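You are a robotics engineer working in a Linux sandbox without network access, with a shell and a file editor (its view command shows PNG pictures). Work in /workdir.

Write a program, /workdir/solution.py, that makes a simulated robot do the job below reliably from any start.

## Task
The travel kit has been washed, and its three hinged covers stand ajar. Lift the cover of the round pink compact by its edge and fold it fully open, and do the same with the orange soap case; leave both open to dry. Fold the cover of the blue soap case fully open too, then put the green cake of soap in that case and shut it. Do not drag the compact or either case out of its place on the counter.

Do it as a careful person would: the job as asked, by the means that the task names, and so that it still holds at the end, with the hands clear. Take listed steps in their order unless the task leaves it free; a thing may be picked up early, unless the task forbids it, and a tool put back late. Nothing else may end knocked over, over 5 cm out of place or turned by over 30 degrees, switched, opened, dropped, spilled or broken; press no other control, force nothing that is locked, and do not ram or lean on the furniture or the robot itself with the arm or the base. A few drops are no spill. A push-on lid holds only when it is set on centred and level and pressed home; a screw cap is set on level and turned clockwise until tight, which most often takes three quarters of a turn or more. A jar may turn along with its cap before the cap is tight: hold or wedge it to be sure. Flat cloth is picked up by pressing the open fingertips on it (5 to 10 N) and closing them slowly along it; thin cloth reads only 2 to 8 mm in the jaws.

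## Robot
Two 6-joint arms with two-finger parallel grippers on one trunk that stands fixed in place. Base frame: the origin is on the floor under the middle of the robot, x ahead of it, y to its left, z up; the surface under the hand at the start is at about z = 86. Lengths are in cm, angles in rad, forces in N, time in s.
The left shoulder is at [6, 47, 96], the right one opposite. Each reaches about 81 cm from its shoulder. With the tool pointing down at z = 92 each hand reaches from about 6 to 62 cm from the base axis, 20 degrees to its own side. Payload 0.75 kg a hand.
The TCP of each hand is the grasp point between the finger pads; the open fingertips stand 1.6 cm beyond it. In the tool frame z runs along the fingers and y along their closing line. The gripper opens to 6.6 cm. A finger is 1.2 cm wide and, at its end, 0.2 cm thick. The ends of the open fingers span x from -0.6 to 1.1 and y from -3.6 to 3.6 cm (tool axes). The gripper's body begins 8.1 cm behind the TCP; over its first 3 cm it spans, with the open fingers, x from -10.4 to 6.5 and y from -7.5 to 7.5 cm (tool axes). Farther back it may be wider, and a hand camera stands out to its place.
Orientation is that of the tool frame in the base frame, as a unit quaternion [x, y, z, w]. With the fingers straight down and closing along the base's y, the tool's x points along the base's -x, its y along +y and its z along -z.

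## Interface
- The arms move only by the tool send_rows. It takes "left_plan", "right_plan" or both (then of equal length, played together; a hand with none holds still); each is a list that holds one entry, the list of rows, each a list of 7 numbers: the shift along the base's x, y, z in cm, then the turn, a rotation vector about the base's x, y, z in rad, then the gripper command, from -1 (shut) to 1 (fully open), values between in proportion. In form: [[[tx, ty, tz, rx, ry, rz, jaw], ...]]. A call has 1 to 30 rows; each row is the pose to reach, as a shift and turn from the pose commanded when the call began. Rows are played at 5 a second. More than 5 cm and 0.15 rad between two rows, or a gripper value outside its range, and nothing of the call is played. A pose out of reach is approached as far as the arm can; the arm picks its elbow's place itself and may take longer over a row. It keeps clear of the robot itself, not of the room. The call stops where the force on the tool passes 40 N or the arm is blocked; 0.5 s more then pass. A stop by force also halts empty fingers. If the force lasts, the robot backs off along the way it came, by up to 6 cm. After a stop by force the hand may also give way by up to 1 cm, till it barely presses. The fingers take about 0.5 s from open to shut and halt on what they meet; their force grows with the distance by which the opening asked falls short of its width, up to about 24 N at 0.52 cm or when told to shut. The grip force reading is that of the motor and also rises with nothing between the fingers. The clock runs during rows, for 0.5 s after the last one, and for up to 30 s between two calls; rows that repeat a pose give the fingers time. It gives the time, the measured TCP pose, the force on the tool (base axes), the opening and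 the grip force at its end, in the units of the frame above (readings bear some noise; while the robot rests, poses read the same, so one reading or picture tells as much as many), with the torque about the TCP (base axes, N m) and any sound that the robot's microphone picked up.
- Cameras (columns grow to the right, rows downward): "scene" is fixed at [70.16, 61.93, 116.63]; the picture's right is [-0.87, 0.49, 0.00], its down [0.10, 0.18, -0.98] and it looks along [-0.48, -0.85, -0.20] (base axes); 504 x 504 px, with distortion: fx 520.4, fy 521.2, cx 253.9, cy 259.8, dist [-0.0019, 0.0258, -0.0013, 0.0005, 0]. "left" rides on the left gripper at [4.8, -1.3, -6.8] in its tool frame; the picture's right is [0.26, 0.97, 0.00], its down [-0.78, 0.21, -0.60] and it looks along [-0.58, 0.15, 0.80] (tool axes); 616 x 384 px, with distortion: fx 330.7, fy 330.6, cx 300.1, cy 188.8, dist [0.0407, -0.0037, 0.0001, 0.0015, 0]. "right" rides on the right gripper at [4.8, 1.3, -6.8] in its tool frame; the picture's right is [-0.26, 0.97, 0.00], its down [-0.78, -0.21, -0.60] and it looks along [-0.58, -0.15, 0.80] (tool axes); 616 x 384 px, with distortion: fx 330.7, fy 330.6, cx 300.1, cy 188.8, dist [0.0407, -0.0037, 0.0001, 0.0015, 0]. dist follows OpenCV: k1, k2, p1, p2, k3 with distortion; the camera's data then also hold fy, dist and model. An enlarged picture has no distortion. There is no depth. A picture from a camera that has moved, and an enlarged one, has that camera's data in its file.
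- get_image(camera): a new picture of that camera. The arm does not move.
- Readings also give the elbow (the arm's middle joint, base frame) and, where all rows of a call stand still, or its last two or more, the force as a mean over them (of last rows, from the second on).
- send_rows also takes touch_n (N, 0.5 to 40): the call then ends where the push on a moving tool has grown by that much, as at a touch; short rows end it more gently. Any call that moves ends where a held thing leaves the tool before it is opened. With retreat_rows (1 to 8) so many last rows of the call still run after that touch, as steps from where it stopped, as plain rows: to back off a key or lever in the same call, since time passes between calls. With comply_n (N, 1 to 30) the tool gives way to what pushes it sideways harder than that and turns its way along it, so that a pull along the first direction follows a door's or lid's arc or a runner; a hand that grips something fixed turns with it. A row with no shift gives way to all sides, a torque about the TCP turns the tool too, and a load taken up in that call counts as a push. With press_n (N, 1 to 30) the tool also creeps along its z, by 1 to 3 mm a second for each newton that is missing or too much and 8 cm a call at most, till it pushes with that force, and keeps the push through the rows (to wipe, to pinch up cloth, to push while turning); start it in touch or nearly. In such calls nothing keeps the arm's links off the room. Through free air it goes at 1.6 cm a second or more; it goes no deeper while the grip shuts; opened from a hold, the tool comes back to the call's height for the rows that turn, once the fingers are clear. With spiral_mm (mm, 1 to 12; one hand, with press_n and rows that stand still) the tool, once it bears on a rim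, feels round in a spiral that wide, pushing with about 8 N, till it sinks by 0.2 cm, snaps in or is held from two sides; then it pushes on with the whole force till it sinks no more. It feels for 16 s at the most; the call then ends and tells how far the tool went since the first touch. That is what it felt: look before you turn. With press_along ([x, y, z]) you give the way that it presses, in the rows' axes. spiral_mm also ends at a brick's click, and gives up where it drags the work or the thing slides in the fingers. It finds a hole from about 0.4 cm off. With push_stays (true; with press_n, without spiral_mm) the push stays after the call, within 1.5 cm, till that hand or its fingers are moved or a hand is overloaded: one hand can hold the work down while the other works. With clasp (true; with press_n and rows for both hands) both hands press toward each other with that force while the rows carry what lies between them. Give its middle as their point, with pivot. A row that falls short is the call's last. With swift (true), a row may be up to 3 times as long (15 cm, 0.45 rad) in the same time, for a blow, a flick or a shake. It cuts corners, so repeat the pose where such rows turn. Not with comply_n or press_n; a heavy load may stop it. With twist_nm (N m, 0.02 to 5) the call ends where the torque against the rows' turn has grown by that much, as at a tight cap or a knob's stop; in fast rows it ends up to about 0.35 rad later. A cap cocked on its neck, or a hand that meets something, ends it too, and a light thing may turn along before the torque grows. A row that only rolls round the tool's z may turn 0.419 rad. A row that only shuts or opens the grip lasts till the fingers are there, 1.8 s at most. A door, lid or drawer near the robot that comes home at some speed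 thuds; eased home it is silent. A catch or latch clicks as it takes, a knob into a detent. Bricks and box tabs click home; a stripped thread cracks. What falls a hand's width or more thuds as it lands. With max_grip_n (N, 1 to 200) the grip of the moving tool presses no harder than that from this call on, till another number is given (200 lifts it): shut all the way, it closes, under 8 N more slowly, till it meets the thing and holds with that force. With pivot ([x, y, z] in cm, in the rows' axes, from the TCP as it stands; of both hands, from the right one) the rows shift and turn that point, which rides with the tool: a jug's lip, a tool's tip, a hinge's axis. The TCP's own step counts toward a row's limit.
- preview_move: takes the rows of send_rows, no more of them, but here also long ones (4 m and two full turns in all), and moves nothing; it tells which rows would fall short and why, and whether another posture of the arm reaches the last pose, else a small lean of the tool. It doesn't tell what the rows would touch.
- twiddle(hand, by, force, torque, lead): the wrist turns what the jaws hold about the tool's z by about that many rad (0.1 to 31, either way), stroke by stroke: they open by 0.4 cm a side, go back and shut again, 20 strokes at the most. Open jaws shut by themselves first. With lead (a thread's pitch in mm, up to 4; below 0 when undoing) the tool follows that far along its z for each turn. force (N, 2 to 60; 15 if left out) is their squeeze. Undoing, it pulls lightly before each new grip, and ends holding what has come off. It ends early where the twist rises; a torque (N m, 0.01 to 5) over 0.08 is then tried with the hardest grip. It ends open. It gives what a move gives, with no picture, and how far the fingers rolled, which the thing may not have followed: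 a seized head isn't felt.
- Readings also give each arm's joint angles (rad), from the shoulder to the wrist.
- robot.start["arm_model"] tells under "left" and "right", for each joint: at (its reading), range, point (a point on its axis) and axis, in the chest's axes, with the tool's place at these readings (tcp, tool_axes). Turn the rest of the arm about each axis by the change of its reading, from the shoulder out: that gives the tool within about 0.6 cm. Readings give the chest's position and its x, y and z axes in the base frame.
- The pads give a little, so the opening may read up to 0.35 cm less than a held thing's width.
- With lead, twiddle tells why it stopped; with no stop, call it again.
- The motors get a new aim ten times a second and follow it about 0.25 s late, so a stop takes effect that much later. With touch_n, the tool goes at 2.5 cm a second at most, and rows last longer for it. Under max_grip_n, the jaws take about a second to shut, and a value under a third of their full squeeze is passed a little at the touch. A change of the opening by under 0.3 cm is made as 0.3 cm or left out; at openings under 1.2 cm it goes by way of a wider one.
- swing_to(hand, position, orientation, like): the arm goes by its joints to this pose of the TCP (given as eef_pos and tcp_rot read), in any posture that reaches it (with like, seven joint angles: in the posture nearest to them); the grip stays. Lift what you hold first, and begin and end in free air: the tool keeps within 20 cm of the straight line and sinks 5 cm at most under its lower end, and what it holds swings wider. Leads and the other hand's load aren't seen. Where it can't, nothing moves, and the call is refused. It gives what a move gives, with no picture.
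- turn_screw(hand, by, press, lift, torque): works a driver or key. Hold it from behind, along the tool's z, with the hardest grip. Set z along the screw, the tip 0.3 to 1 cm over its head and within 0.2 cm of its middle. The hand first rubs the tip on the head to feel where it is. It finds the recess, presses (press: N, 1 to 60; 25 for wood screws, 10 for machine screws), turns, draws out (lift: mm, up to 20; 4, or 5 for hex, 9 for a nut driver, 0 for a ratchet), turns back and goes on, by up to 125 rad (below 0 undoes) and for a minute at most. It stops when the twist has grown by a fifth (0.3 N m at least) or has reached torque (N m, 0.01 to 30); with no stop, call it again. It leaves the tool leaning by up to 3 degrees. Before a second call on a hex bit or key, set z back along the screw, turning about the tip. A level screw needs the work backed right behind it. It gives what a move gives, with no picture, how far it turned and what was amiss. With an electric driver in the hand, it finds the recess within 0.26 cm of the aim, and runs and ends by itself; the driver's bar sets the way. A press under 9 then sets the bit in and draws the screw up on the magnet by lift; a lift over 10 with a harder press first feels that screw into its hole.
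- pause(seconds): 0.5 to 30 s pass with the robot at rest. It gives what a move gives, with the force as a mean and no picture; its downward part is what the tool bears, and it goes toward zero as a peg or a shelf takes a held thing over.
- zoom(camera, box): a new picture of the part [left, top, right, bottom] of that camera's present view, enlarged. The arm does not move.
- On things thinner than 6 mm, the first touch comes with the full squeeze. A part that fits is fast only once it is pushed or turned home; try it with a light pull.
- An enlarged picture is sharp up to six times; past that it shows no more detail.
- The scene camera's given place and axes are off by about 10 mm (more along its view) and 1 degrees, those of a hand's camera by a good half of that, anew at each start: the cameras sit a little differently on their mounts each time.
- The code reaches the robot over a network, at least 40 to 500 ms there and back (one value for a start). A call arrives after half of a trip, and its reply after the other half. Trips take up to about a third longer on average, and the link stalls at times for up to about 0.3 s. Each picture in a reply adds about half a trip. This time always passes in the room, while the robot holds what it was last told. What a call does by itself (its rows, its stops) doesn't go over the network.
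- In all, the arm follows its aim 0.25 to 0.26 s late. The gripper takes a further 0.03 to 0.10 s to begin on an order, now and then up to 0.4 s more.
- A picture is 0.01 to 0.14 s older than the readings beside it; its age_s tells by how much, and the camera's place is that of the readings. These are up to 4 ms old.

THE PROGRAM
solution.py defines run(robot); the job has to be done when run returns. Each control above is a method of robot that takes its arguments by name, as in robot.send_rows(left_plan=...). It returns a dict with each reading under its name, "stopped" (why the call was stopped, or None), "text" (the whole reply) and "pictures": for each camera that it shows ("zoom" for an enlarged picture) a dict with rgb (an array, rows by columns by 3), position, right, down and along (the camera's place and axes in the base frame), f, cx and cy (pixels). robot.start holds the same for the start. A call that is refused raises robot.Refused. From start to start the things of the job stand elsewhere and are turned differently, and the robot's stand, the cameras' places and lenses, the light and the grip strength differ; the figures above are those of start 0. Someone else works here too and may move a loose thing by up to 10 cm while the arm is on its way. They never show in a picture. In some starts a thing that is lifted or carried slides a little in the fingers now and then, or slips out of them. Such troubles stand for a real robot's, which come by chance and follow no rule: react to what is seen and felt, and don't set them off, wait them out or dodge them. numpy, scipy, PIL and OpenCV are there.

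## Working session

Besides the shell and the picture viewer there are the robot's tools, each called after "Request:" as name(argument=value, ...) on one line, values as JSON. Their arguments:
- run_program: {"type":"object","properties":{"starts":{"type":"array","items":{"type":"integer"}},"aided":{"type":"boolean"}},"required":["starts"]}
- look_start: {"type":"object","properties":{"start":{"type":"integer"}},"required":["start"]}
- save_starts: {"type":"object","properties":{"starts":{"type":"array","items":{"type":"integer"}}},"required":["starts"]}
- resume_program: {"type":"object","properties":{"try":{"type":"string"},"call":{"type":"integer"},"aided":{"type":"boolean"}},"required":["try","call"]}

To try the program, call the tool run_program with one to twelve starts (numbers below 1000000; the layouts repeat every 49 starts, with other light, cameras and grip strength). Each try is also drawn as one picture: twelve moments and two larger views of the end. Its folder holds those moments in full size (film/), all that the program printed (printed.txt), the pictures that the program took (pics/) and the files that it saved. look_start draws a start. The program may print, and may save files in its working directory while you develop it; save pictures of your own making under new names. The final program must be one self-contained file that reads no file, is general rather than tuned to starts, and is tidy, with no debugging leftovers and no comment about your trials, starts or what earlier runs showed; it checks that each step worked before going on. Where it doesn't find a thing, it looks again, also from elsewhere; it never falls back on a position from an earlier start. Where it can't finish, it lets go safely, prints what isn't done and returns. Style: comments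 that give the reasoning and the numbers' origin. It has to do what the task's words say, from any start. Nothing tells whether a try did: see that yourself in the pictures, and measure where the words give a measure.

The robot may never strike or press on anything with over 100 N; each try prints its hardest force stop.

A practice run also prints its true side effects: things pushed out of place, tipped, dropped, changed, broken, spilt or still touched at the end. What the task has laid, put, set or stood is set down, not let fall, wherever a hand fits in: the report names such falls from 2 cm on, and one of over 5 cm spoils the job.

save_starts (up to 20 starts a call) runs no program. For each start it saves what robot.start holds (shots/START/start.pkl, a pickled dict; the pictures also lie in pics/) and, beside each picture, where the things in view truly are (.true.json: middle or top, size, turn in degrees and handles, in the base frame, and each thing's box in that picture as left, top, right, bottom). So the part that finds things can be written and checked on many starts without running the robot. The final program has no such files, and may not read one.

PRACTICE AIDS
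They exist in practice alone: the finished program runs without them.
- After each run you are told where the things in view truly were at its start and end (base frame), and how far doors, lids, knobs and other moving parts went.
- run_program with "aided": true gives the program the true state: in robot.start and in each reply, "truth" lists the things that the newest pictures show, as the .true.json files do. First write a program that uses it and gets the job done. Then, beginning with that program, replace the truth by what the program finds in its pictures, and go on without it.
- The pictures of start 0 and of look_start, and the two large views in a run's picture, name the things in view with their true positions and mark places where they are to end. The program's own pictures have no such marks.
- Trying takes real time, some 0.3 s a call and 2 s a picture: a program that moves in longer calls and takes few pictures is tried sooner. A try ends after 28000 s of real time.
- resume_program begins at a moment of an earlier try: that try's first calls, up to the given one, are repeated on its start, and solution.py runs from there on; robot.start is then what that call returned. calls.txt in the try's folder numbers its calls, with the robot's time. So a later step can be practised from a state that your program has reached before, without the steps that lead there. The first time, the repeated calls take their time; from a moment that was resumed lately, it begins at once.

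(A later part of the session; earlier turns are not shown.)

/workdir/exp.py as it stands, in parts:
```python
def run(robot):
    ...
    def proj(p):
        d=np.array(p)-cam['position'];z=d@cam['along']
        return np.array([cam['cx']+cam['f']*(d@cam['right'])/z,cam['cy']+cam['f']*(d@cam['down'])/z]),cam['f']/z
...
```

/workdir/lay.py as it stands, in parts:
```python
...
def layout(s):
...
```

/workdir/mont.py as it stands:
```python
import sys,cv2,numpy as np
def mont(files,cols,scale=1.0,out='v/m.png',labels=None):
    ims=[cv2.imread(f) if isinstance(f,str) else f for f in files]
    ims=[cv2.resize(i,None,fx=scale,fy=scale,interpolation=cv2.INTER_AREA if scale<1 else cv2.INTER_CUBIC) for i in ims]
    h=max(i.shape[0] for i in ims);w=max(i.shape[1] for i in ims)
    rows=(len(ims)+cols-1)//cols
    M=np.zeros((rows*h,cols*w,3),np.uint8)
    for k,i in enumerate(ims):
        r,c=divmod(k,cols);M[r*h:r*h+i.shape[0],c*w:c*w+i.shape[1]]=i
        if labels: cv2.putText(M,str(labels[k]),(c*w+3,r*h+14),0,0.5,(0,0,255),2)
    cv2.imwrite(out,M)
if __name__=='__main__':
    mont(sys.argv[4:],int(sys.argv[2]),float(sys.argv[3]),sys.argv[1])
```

View /workdir/v/m.png

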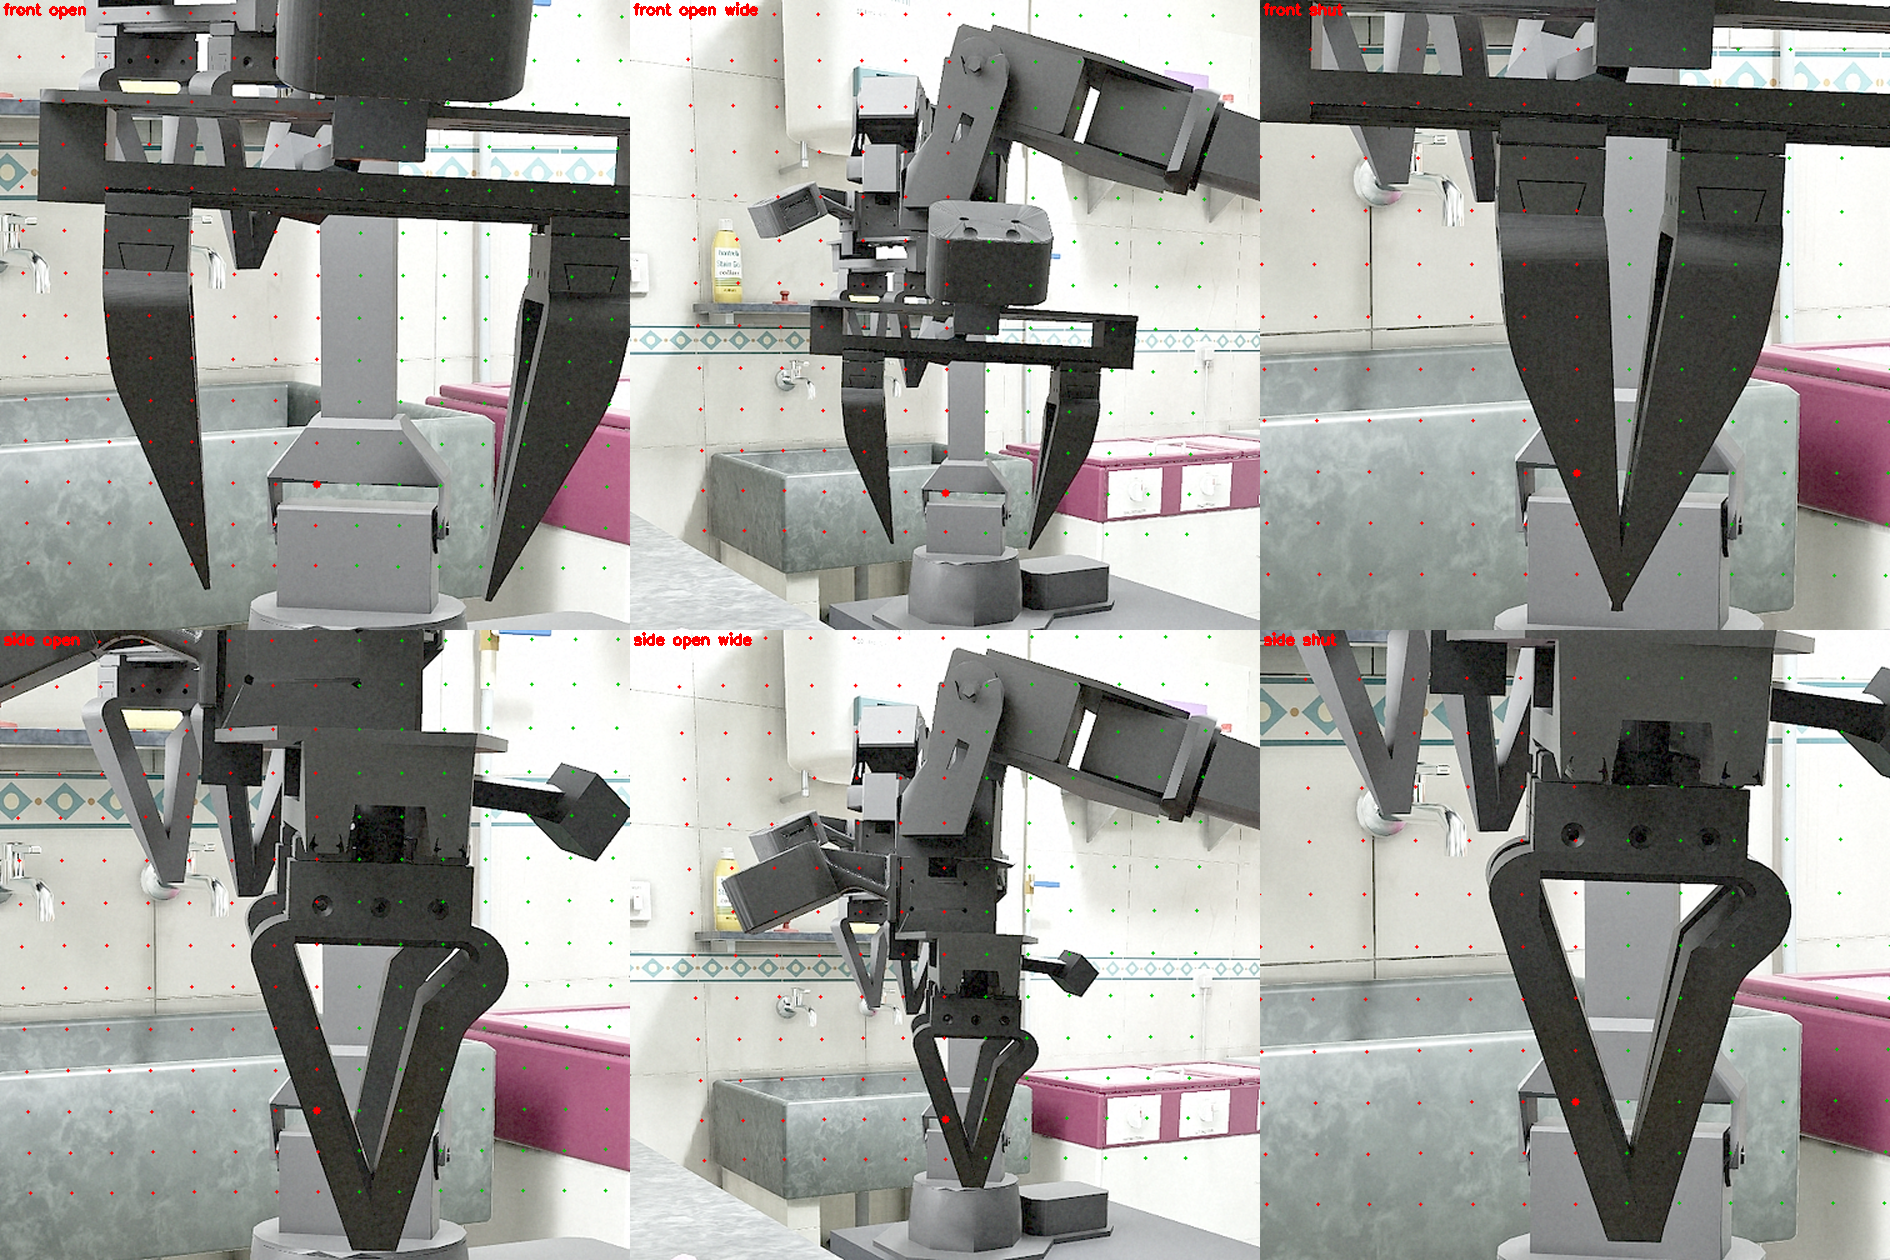

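```bash
cd /workdir
python3 - <<'E'
import pickle,cv2,numpy as np
from mont import *
V=pickle.load(open('runs/009_start0/views.pkl','rb'))
mont([v[5]['rgb'][...,::-1] for v in V[:36]],6,0.5,'v/m.png',list(range(len(V))))
E
```

```text
(no output)
```

View /workdir/v/m.png

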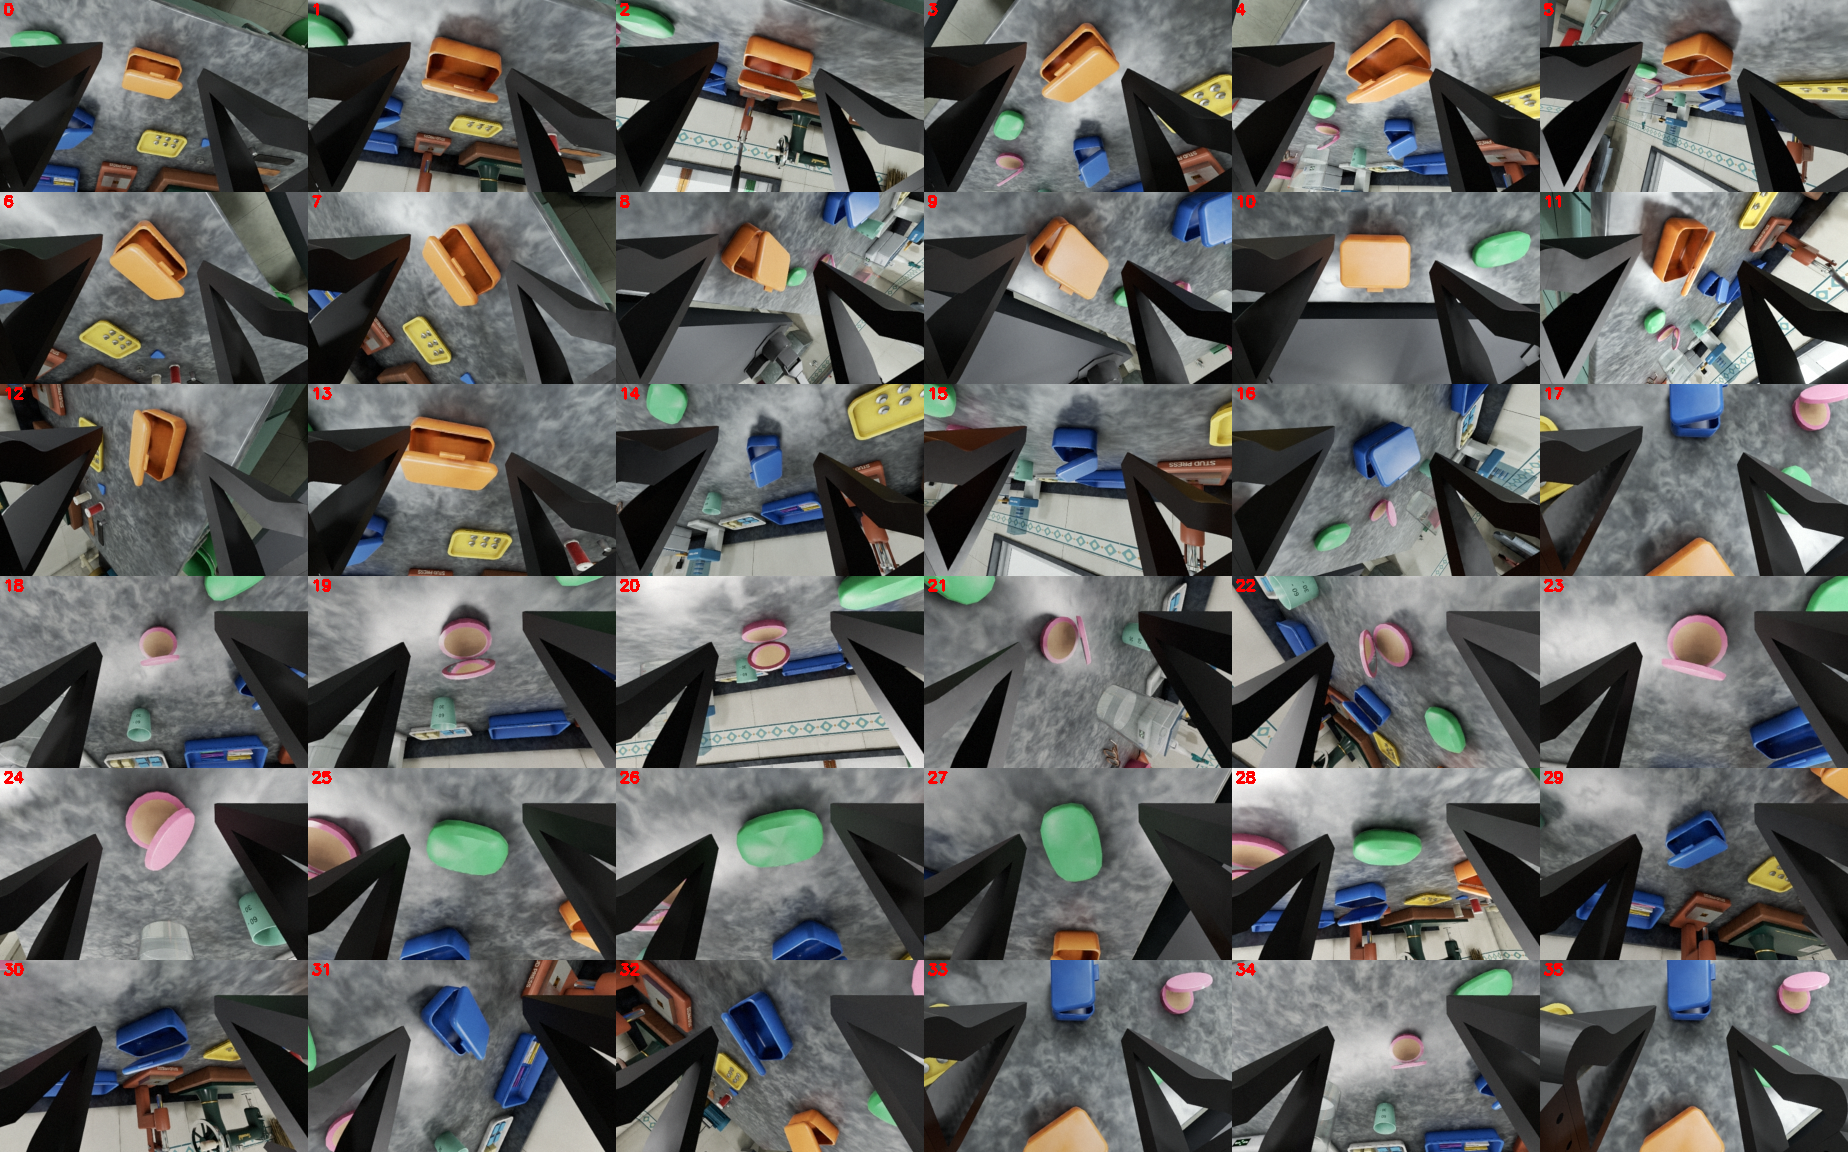

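```bash
cd /workdir
cat > col.py <<'E'
import cv2,numpy as np
def chroma(rgb):
    f=cv2.GaussianBlur(rgb.astype(np.float32),(0,0),0.8)
    s=f[::4,::4].reshape(-1,3);m=s.max(1);g=s[(m>50)&(m<235)&(m-s.min(1)<0.22*m)]
    w=np.median(g/g.mean(1,keepdims=True),axis=0) if len(g)>100 else np.ones(3)
    f=f/w.astype(np.float32)
    a=f[...,0]-0.5*(f[...,1]+f[...,2]);b=0.866*(f[...,1]-f[...,2])
    return np.degrees(np.arctan2(b,a))%360,np.hypot(a,b),f.max(2),w
E
python3 - <<'E'
from col import *;from lay import *
import pickle
st={k:[] for k in('compact','orange','blue','soap','bg')}
for s in range(60):
    d=pickle.load(open(f'shots/{s}/start.pkl','rb'));o=layout(s)
    for c in('left','right','scene'):
        H,C,V,w=chroma(d['pictures'][c]['rgb'])
        for t in json.load(open(f'shots/{s}/pics/000_{c}.true.json'))['things']:
            if 'box' not in t: continue
            k={'compact lid':'compact','powder compact':'compact','cake of soap':'soap'}.get(t['name'])
            if 'soap case' in t['name']: k='orange' if np.hypot(*(np.array(t['centre'][:2])-o['orange'][:2]))<1.5 else 'blue'
            if not k: continue
            l,u,r,b=np.clip(t['box'],0,None);h=H[u:b,l:r].ravel();cc=C[u:b,l:r].ravel();v=V[u:b,l:r].ravel()
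            h0={'compact':335,'orange':27,'blue':218,'soap':135}[k];dh=(h-h0+180)%360-180
            m=(abs(dh)<28)&(cc/(v+12)>0.13)
            if m.sum()>150: st[k].append((c=='scene',*(h0+np.percentile(dh[m],[10,50,90])),*np.percentile((cc/(v+12))[m],[20,50,90]),*np.percentile(v[m],[10,50,90])))
np.set_printoptions(precision=2,suppress=True,linewidth=150)
for k,v in st.items():
    if not v: continue
    v=np.array(v)
    for sc in(0,1):
        x=v[v[:,0]==sc][:,1:];print(k,sc,len(x));print(np.percentile(x,[2,50,98],axis=0))
E
```

```text
compact 0 86
[[317.63 325.18 337.05   0.15   0.17   0.23  43.49  96.05 176.72]
 [336.86 340.54 348.58   0.2    0.27   0.36 108.91 189.14 224.52]
 [341.1  346.01 356.05   0.3    0.37   0.46 220.68 255.78 260.83]]
compact 1 101
[[313.21 317.93 329.07   0.15   0.16   0.24  40.21  91.59 173.03]
 [326.96 334.36 343.27   0.21   0.28   0.36 113.96 196.31 228.9 ]
 [337.38 347.78 356.88   0.29   0.35   0.47 204.5  257.02 261.  ]]
orange 0 137
[[  8.33  18.27  20.91   0.28   0.37   0.45  35.65  98.62 157.42]
 [ 17.05  26.24  34.19   0.46   0.55   0.7   89.8  205.93 240.79]
 [ 33.1   39.26  45.94   0.53   0.65   0.74 225.13 260.13 264.29]]
orange 1 120
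[[  7.7   15.93  21.49   0.2    0.29   0.6   34.73  82.99 176.43]
 [ 13.63  22.37  31.69   0.45   0.55   0.68  67.47 174.97 231.92]
 [ 21.25  36.47  43.41   0.55   0.65   0.74 133.39 258.43 261.33]]
blue 0 182
[[207.39 212.17 220.46   0.26   0.35   0.51  17.1   39.95  93.18]
 [216.9  220.81 225.15   0.43   0.53   0.61  62.05 141.36 196.35]
 [221.49 226.32 233.91   0.53   0.6    0.71 151.17 232.24 245.04]]
blue 1 120
[[211.19 214.84 221.75   0.3    0.42   0.55  12.56  46.22  92.81]
 [219.14 222.04 228.63   0.46   0.55   0.64  38.81 126.46 197.96]
 [222.74 226.74 235.25   0.55   0.62   0.71 118.15 220.48 236.69]]
soap 0 62
[[122.42 130.33 134.22   0.16   0.22   0.29  40.43 104.82 170.79]
 [130.45 135.13 137.37   0.26   0.33   0.44 111.98 202.7  215.46]
 [136.66 140.27 144.56   0.35   0.43   0.51 202.14 247.14 251.83]]
soap 1 60
[[125.88 132.77 136.4    0.19   0.27   0.43  26.98 132.77 178.16]
 [131.69 137.15 140.98   0.27   0.35   0.49  61.57 190.67 216.13]
 [135.19 141.97 149.12   0.33   0.42   0.53 111.28 227.56 244.31]]
```

```bash
cd /workdir; cat > vis0.py <<'E'
import cv2,numpy as np
from scipy.spatial.transform import Rotation as Rot
from scipy.ndimage import map_coordinates
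D=np.pi/180
def rv(v): return Rot.from_rotvec(v).as_matrix()
HUE={'compact':(338,22,0.10),'orange':(27,20,0.2),'blue':(221,16,0.2),'soap':(135,16,0.12)}
class View:
    def __init__(s,pic):
        s.rgb=pic['rgb'];s.c=np.array(pic['position'],float)
        M=np.array([pic['right'],pic['down'],pic['along']],float).T;u,_,vt=np.linalg.svd(M);s.R=u@vt
        s.f=np.array([pic['f'],pic.get('fy',pic['f'])]);s.pp=np.array([pic['cx'],pic['cy']]);s.k=pic.get('dist',np.zeros(5))
        f=cv2.GaussianBlur(s.rgb.astype(np.float32),(0,0),0.7)
        t=f[::4,::4].reshape(-1,3);m=t.max(1);g=t[(m>50)&(m<235)&(m-t.min(1)<0.22*m)]
        w=np.median(g/g.mean(1,keepdims=True),axis=0) if len(g)>100 else np.ones(3)
        s.im=f=f/w.astype(np.float32)
        a=f[...,0]-0.5*(f[...,1]+f[...,2]);b=0.866*(f[...,1]-f[...,2])
        s.V=f.max(2);s.H=np.degrees(np.arctan2(b,a));s.S=np.hypot(a,b)/(s.V+12);s.sc={}
    def score(s,k):
        if k not in s.sc:
            h,w,_=HUE[k];dh=np.abs((s.H-h+180)%360-180)
            s.sc[k]=(s.S*np.clip((w+12-dh)/12,0,1)).astype(np.float32)
        return s.sc[k]
    def px(s,P):
        q=(P-s.c)@s.R;z=np.maximum(q[:,2:],0.3);x=q[:,:2]/z;r=np.minimum((x*x).sum(1,keepdims=True),2.5)
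        k1,k2,p1,p2,_=s.k
        xy=x[:,:1]*x[:,1:]
        x=x*(1+k1*r+k2*r*r)+np.hstack([2*p1*xy+p2*(r+2*x[:,:1]**2),p1*(r+2*x[:,1:]**2)+2*p2*xy])
        return x*s.f+s.pp
def rrect(hx,hy,r,z,n=5):
    a=np.linspace(0,np.pi/2,n);o=[]
    for k,(sx,sy) in enumerate(((1,1),(-1,1),(-1,-1),(1,-1))):
        b=a+k*np.pi/2;o.append(np.c_[sx*(hx-r)+r*np.cos(b),sy*(hy-r)+r*np.sin(b),np.full(n,z)])
    return np.vstack(o)
def slab(hx,hy,r,z0,z1,f0,f1,n=5):
    o=[]
    for a in (0,45*D,90*D):
        i=f0*(1-np.sin(a));o.append(rrect(hx-i,hy-i,max(r-i,0.01),z0+f0*(1-np.cos(a)),n))
        i=f1*(1-np.sin(a));o.append(rrect(hx-i,hy-i,max(r-i,0.01),z1-f1*(1-np.cos(a)),n))
    return np.vstack(o)
def disc(r,z0,z1,n=32):
    a=np.arange(n)*2*np.pi/n;return np.vstack([np.c_[r*np.cos(a),r*np.sin(a),np.full(n,z)] for z in(z0,z1)])
SH=dict(rc=1.0,fb=0.2,ft=0.05,hb=3.2,lx=3.4,ly=5.0,lr=1.0,t0=0.1,t1=1.05,lf=0.35,lo=3.4,tw=1.3,tr=7.5,u0=0.1,u1=0.4,
        cr=3.5,ch=1.0,cl=3.5,c0=0.0,c1=0.65,co=3.5, sn=2.8,sb0=0.7,sb1=1.9,sk0=0.7,sk1=0.7,sx=4.0,sy=2.6,sh=2.6,sz0=0.1,sz1=2.4)
def parts(kind,al,S=SH):
    if kind=='soap':
        a=np.arange(24)*2*np.pi/24;c,s=np.cos(a),np.sin(a);e=2/S['sn']
        ring=np.c_[S['sx']*np.sign(c)*abs(c)**e,S['sy']*np.sign(s)*abs(s)**e]
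        return [np.vstack([np.c_[ring*k,np.full(24,z)] for k,z in((0.3,0),(S['sk0'],S['sz0']),(1,S['sb0']),(1,S['sb1']),(S['sk1'],S['sz1']),(0.2,S['sh']))])]
    R=rv([0,al,0])
    if kind=='compact':
        return [disc(S['cr'],0,S['ch']),(disc(S['cl'],S['c0'],S['c1'])-[S['co'],0,0])@R.T+[3.5,0,1.1]]
    h=np.array([3.4,0,3.3])
    return [slab(3.4,5,S['rc'],0,S['hb'],S['fb'],S['ft']),(slab(S['lx'],S['ly'],S['lr'],S['t0'],S['t1'],S['lf'],S['lf'])-[S['lo'],0,0])@R.T+h,
            (slab(0.5,S['tw'],0.1,S['u0'],S['u1'],0.08,0.08,2)-[S['tr']-0.5,0,0])@R.T+h]
def inside(poly,pts,margin):
    e=np.roll(poly,-1,0)-poly;L=np.linalg.norm(e,axis=1);ok=L>1e-6;n=np.c_[e[:,1],-e[:,0]][ok]/L[ok,None];p=poly[ok]
    if ((poly.mean(0)-p)*n).sum(1).mean()>0:n=-n
    return (pts@n.T-(p*n).sum(1)).max(1)<margin
def outline(v,P,step=4):
    """samples on the outline: part index, vertex a, vertex b, t, normal"""
    U=[v.px(p) for p in P];H=[cv2.convexHull(u.astype(np.float32),returnPoints=False)[:,0] for u in U];out=[];off=np.cumsum([0]+[len(p) for p in P])
    for k,(u,h) in enumerate(zip(U,H)):
        a,b=h,np.roll(h,-1);e=u[b]-u[a];L=np.linalg.norm(e,axis=1)+1e-9;c=np.r_[0,np.cumsum(L)]
        s=np.arange(step/2,c[-1],step);i=np.searchsorted(c,s)-1;t=(s-c[i])/L[i]
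        n=np.c_[e[i,1],-e[i,0]]/L[i,None];x=u[a[i]]+t[:,None]*e[i]
        if ((x-u[h].mean(0))*n).sum(1).mean()<0:n=-n
        keep=np.ones(len(x),bool)
        for j in range(len(P)):
            if j!=k: keep&=~inside(U[j][H[j]],x,2.5)
        out.append(np.c_[a[i]+off[k],b[i]+off[k],t,n][keep])
    o=np.vstack(out);return o[:,0].astype(int),o[:,1].astype(int),o[:,2:3],o[:,3:]
def edges(v,kind,x,n,reach):
    s=np.arange(-reach-3,reach+3.01,0.5);X=x[:,None]+s[None,:,None]*n[:,None]
    h,w=v.V.shape;ok=((x>3)&(x<[w-4,h-4])).all(1)
    get=lambda im:map_coordinates(im,[X[...,1],X[...,0]],order=1,mode='nearest')
    sc=get(v.score(kind));lo=HUE[kind][2]
    cs=np.cumsum(sc,1);m=5
    ins=(cs[:,m:-m]-cs[:,:-2*m])/m;outs=(cs[:,2*m:]-cs[:,m:-m])/m
    g=(ins-outs)/(ins+0.15)*(ins>lo)*(outs<0.7*ins)
    g=g*(1-0.3*(s[m:-m]/(reach+1))**2)
    i=g.argmax(1);r=np.arange(len(x));ok&=g[r,i]>0.2;i=i+m
    C=np.stack([get(v.im[...,c]) for c in range(3)],-1)
    G=np.zeros_like(sc);G[:,1:-1]=np.linalg.norm(C[:,2:]-C[:,:-2],axis=2)
    W=G*(np.abs(np.arange(len(s))[None]-i[:,None]-0.5)<=3);j=np.clip(W.argmax(1),1,len(s)-2)
    a,b,c=G[r,j-1],G[r,j],G[r,j+1];d=np.clip(0.5*(a-c)/np.minimum(a-2*b+c,-1e-6),-1,1)
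    outV=C[r,np.minimum(j+6,len(s)-1)].max(1)
    return s[j]+0.5*d,ok,outV
def draw(v,P,im=None,col=(0,255,255),sc=1):
    if im is None: im=cv2.resize(v.rgb[...,::-1],None,fx=sc,fy=sc,interpolation=cv2.INTER_CUBIC)
    a,b,t,n=outline(v,P,3);A=np.vstack(P);x=v.px(A[a]*(1-t)+A[b]*t)
    for p in x:
        if abs(p).max()<3000: cv2.circle(im,tuple(np.round((p+0.5)*sc-0.5).astype(int)),0 if sc==1 else 1,col,-1)
    return im
E
cat > calib_shape.py <<'E'
from vis0 import *
import pickle,json,sys
from mont import mont
from scipy.optimize import least_squares
OBJ={'compact':(46.3,-25,0,50),'orange':(36.3,8,0,29.8),'blue':(56.8,-6.1,60,29.8),'soap':(37.7,-12.3,107,0)}
def world(kind,x,S=SH,piv=None):
    o=OBJ[kind];R=rv([0,0,o[2]*D]);c=np.array([o[0],o[1],86.]);pv=c if piv is None else piv
    return [((p@R.T+c)-pv)@rv(x[3:6]).T+pv+x[:3] for p in parts(kind,o[3]*D,S)]
def blobshift(v,kind):
    m=(v.score(kind)>HUE[kind][2]*1.3).astype(np.uint8);P=world(kind,np.zeros(6));t=np.zeros_like(m)
    for p in P: cv2.fillConvexPoly(t,cv2.convexHull(v.px(p).astype(np.float32)).astype(np.int32),1)
    if t.sum()<300:return None
    ys,xs=np.nonzero(t);r=45 if v.f[0]<400 else 90
    T=cv2.dilate(t,np.ones((13,13)))*-1.0+2*t;M=np.pad(m*1.0,r).astype(np.float32)
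    c=cv2.matchTemplate(M,T.astype(np.float32),cv2.TM_CCORR);j,i=np.unravel_index(c.argmax(),c.shape)
    z=(P[0].mean(0)-v.c)@v.R[:,2];return v.R@np.array([(i-r)/v.f[0]*z,(j-r)/v.f[1]*z,0])
def match(v,kind,x,S,reach):
    P=world(kind,x,S);a,b,t,n=outline(v,P);A=np.vstack(P);u=v.px(A[a]*(1-t)+A[b]*t)
    d,ok,oV=edges(v,kind,u,n,reach);ok&=oV>35
    return a[ok],b[ok],t[ok],n[ok],(u+d[:,None]*n)[ok]
def res(v,kind,x,S,m):
    a,b,t,n,y=m;A=np.vstack(world(kind,x,S));return ((v.px(A[a]*(1-t)+A[b]*t)-y)*n).sum(1)
def fit(v,kind,S,x=None):
    rs=(14,10,6,4,3,3) if x is None else (4,3)
    if x is None: x=np.r_[blobshift(v,kind),0,0,0]
    for reach in rs:
        m=match(v,kind,x,S,reach)
        x=least_squares(lambda x:np.r_[res(v,kind,x,S,m),x[:3]/3,x[3:]/0.1],x,loss='cauchy',f_scale=reach/5,max_nfev=8).x
    return x,m
if __name__=='__main__':
    V=pickle.load(open('runs/009_start0/views.pkl','rb'));items=[]
    for i,k in [(i,'orange') for i in range(14)]+[(i,'blue') for i in(14,15,16,29,31,32)]+[(i,'compact') for i in range(18,25)]+[(i,'soap') for i in range(25,29)]:
        items.append([View(V[i][5]),k,i])
    for n,k in(('003','blue'),('004','orange'),('005','compact'),('006','soap'),('007','orange')):
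        p=json.load(open(f'runs/004_start0/pics/{n}_zoom.json'));p['rgb']=cv2.imread(f'runs/004_start0/pics/{n}_zoom.png')[...,::-1];items.append([View(p),k,-1])
    S=dict(SH);X=[fit(v,k,S)[0] for v,k,_ in items]
    groups={'case':'rc fb ft hb lx ly lr t0 t1 lf lo tw tr u0 u1'.split(),'compact':'ch cl c0 c1 co'.split(),'soap':'sn sb0 sb1 sk0 sk1 sy sz0 sz1 sh'.split()}
    for it in range(3):
      for g,names in groups.items():
        idx=[i for i,t in enumerate(items) if (t[1] if t[1] in('compact','soap') else 'case')==g]
        ms={i:match(items[i][0],items[i][1],X[i],S,3 if items[i][2]>=0 else 6) for i in idx}
        for gn in range(3):
            rows=[];rr=[];N=len(names)+6*len(idx)
            for c,i in enumerate(idx):
                v,k,_=items[i];r0=res(v,k,X[i],S,ms[i]);J=np.zeros((len(r0),N))
                for j,nm in enumerate(names): J[:,j]=(res(v,k,X[i],{**S,nm:S[nm]+1e-3},ms[i])-r0)/1e-3
                for j in range(6): J[:,len(names)+6*c+j]=(res(v,k,X[i]+1e-4*np.eye(6)[j],S,ms[i])-r0)/1e-4
                w=1/np.sqrt(1+(r0/0.7)**2);rows.append(J*w[:,None]);rr.append(r0*w)
            pw=np.r_[np.full(len(names),3.),np.tile([.3,.3,.3,10,10,10],len(idx))];cur=np.r_[[S[n]-SH[n] for n in names],np.concatenate([X[i] for i in idx])]
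            d=np.linalg.lstsq(np.vstack(rows+[np.diag(pw)]),-np.r_[np.concatenate(rr),pw*cur],rcond=None)[0]
            for j,nm in enumerate(names):S[nm]+=d[j]
            for c,i in enumerate(idx):X[i]=X[i]+d[len(names)+6*c:][:6]
        print(g,{n:round(float(S[n]),2) for n in names},np.concatenate(rr).std().round(2)) if it==2 else 0
    ims=[];np.set_printoptions(precision=2,suppress=True)
    for (v,k,i),x in zip(items,X):
        P=world(k,x,S);u=v.px(np.vstack(P));c=(u.min(0)+u.max(0))/2;h=(u.max(0)-u.min(0)).max()*0.58;sc=300/(2*h)
        im=draw(v,P,sc=sc);ims.append(cv2.getRectSubPix(im,(300,300),tuple(map(float,c*sc))))
        if i>=0:
            side,p,R,q=V[i][:4];o=np.array([*OBJ[k][:2],86.]);Re=rv(x[3:]).T
            pt=Re@(p-o-x[:3])+o
            print(i,side[0],k[0],'true-read tcp',pt-p,'rot',-x[3:]/D,'tool',-R.T@x[3:]/D,'q',np.delete(q,2))
    mont(ims,6,1,'v/m.png');pickle.dump((S,X),open('shape.pkl','wb'))
E
time python3 calib_shape.py
```

```text
case {'rc': 1.23, 'fb': 0.48, 'ft': -0.01, 'hb': 2.94, 'lx': 3.4, 'ly': 5.0, 'lr': 1.21, 't0': -0.13, 't1': 0.99, 'lf': 0.52, 'lo': 3.33, 'tw': 1.21, 'tr': 7.33, 'u0': -0.01, 'u1': 0.26} 0.27
compact {'ch': 0.87, 'cl': 3.43, 'c0': -0.13, 'c1': 0.43, 'co': 3.42} 0.38
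soap {'sn': 2.8, 'sb0': 0.79, 'sb1': 1.84, 'sk0': 0.63, 'sk1': 0.68, 'sy': 2.65, 'sz0': 0.06, 'sz1': 2.39, 'sh': 2.6} 0.37
0 l o true-read tcp [-0.63 -0.8   0.87] rot [-0.64 -2.25  2.15] tool [ 0.65 -2.2  -2.19] q [ 1.12  0.42  0.93 -0.    1.82  1.12]
1 l o true-read tcp [-1.25 -0.99  0.9 ] rot [-1.36 -2.11  1.69] tool [ 0.69 -2.08 -2.08] q [ 1.25  0.27  1.51 -0.34  1.29  1.32]
2 l o true-read tcp [-2.09 -0.5   0.48] rot [-2.79 -0.57 -0.83] tool [ 2.55 -0.59 -1.39] q [ 1.54  0.28  1.77 -0.86  1.2   1.91]
3 l o true-read tcp [-0.59 -0.44  1.02] rot [-0.98 -2.68  2.18] tool [-1.83 -2.23 -2.14] q [ 0.92  0.24  1.38  0.02  1.53 -0.13]
4 l o true-read tcp [-0.72  0.06  1.11] rot [-1.38 -1.87  1.83] tool [-1.45 -2.17 -1.39] q [ 0.88  0.01  1.89  0.09  0.94 -0.21]
5 l o true-read tcp [-0.85  0.97  0.72] rot [-1.1  -1.21  1.97] tool [-1.74 -1.58 -1.02] q [ 0.79 -0.33  2.51  0.78  0.29 -0.95]
6 l o true-read tcp [-0.41 -0.85  0.91] rot [-0.26 -1.84  2.28] tool [ 1.12 -1.47 -2.28] q [ 1.04  0.53  0.93 -0.01  1.68  1.56]
7 l o true-read tcp [-0.95 -0.12  1.19] rot [-1.14 -1.16  1.66] tool [ 1.55 -1.19 -1.26] q [ 1.03 -0.02  1.86 -0.    0.79  1.56]
8 l o true-read tcp [-0.58  1.06  0.67] rot [-1.09 -0.35  2.  ] tool [-1.14  1.19 -1.61] q [ 0.52 -0.17  2.19  0.74  0.56 -2.63]
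9 l o true-read tcp [-0.39  0.27  1.1 ] rot [-1.33 -1.09  2.02] tool [-1.71  0.9  -1.82] q [ 0.7   0.12  1.62  0.13  1.11 -1.96]
10 l o true-read tcp [ 0.18 -0.61  1.28] rot [-0.7  -1.19  2.25] tool [-0.38  1.36 -2.23] q [ 0.8   0.86  0.26  0.01  2.02 -2.6 ]
11 l o true-read tcp [-2.16 -0.55  0.46] rot [-2.98 -1.42 -0.24] tool [-1.25 -2.36 -1.96] q [ 1.42 -0.05  2.08 -0.88  1.16  0.33]
12 l o true-read tcp [-1.68 -0.85  0.72] rot [-2.34 -0.85  0.1 ] tool [ 1.05  1.49 -1.69] q [ 1.41  0.35  1.45 -0.79  1.31  3.05]
13 l o true-read tcp [-0.52 -0.77  0.98] rot [-0.44 -2.45  2.1 ] tool [ 0.19 -2.42 -2.17] q [ 0.99  0.38  1.29 -0.01  1.5   0.88]
14 l b true-read tcp [-0.73 -0.16  1.57] rot [-0.85 -1.11  1.63] tool [-0.82 -1.27 -1.52] q [ 0.88  0.38  1.06 -0.06  1.38 -0.01]
15 l b true-read tcp [-1.72  0.18  1.4 ] rot [-0.64 -1.15  0.76] tool [-0.92 -1.17 -0.32] q [ 0.86  0.3   1.75 -0.21  0.34  0.14]
16 l b true-read tcp [-0.98  0.88  0.77] rot [-2.59 -0.67  1.17] tool [-2.31  0.11 -1.78] q [ 0.63  0.38  1.47  0.24  0.53 -1.99]
29 r b true-read tcp [ 0.63 -0.09 -0.04] rot [-2.   -1.1   0.08] tool [ 2.19  0.45 -0.46] q [0.72 0.46 0.91 0.01 1.61 0.02]
31 r b true-read tcp [ 0.11 -0.63 -0.37] rot [-2.62 -0.48  0.01] tool [ 1.3  -1.78 -1.51] q [ 0.86  0.3   1.42 -0.17  0.74  1.82]
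32 r b true-read tcp [-0.31  0.47 -0.14] rot [-1.08  0.06  1.69] tool [-0.78 -0.39 -1.8 ] q [ 0.47  0.27  1.58  0.25  0.68 -1.95]
18 r c true-read tcp [ 0.55 -1.03  0.68] rot [-1.39  0.12  1.57] tool [ 1.4   0.13 -1.56] q [0.68 0.09 1.42 0.01 1.64 0.68]
19 r c true-read tcp [ 0.31 -0.41  0.41] rot [-2.83 -1.19  0.7 ] tool [ 2.45 -1.19 -1.58] q [ 0.79 -0.02  1.95 -0.29  1.    0.91]
20 r c true-read tcp [-0.04 -0.1   1.92] rot [-1.69  0.55  0.45] tool [ 0.88  0.56 -1.51] q [ 1.2  -0.12  2.37 -1.03  0.87  1.88]
21 r c true-read tcp [-0.63 -0.67  0.25] rot [-1.35 -1.35  1.29] tool [-1.38 -0.08 -1.84] q [ 1.03  0.02  1.97 -0.88  0.92  3.06]
22 r c true-read tcp [0.17 0.47 0.55] rot [-2.21 -1.42  0.74] tool [ 1.41  1.12 -2.06] q [ 0.77 -0.35  2.44 -0.88  0.67 -0.2 ]
23 r c true-read tcp [ 0.66 -0.62  0.22] rot [-0.97  0.16  2.2 ] tool [ 0.76  0.66 -2.19] q [ 0.52  0.21  1.59  0.01  1.35 -0.02]
24 r c true-read tcp [ 0.01 -0.65  0.32] rot [-2.39  0.57  1.55] tool [ 1.67 -1.78 -1.56] q [ 0.59  0.39  1.33 -0.01  1.43  1.64]
25 r s true-read tcp [ 0.65 -0.03  0.24] rot [-2.68 -1.68  0.37] tool [ 3.1   0.69 -0.28] q [0.85 0.29 1.55 0.01 1.32 0.07]
26 r s true-read tcp [ 0.67 -0.46  0.18] rot [-1.94 -1.79  0.67] tool [ 2.39 -1.13 -0.65] q [0.88 0.33 1.52 0.01 1.3  0.58]
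27 r s true-read tcp [0.26 0.55 0.48] rot [-3.41 -1.16  0.61] tool [ 0.12  3.62 -0.52] q [ 0.77  0.35  1.49  0.01  1.33 -1.1 ]
28 r s true-read tcp [ 2.99 -0.71  1.33] rot [-3.03  9.    9.5 ] tool [-8.28  8.6  -6.17] q [ 0.9  -0.13  2.26 -0.09  0.52  0.18]
real	0m20.660s
user	0m21.277s
sys	0m0.574s
```

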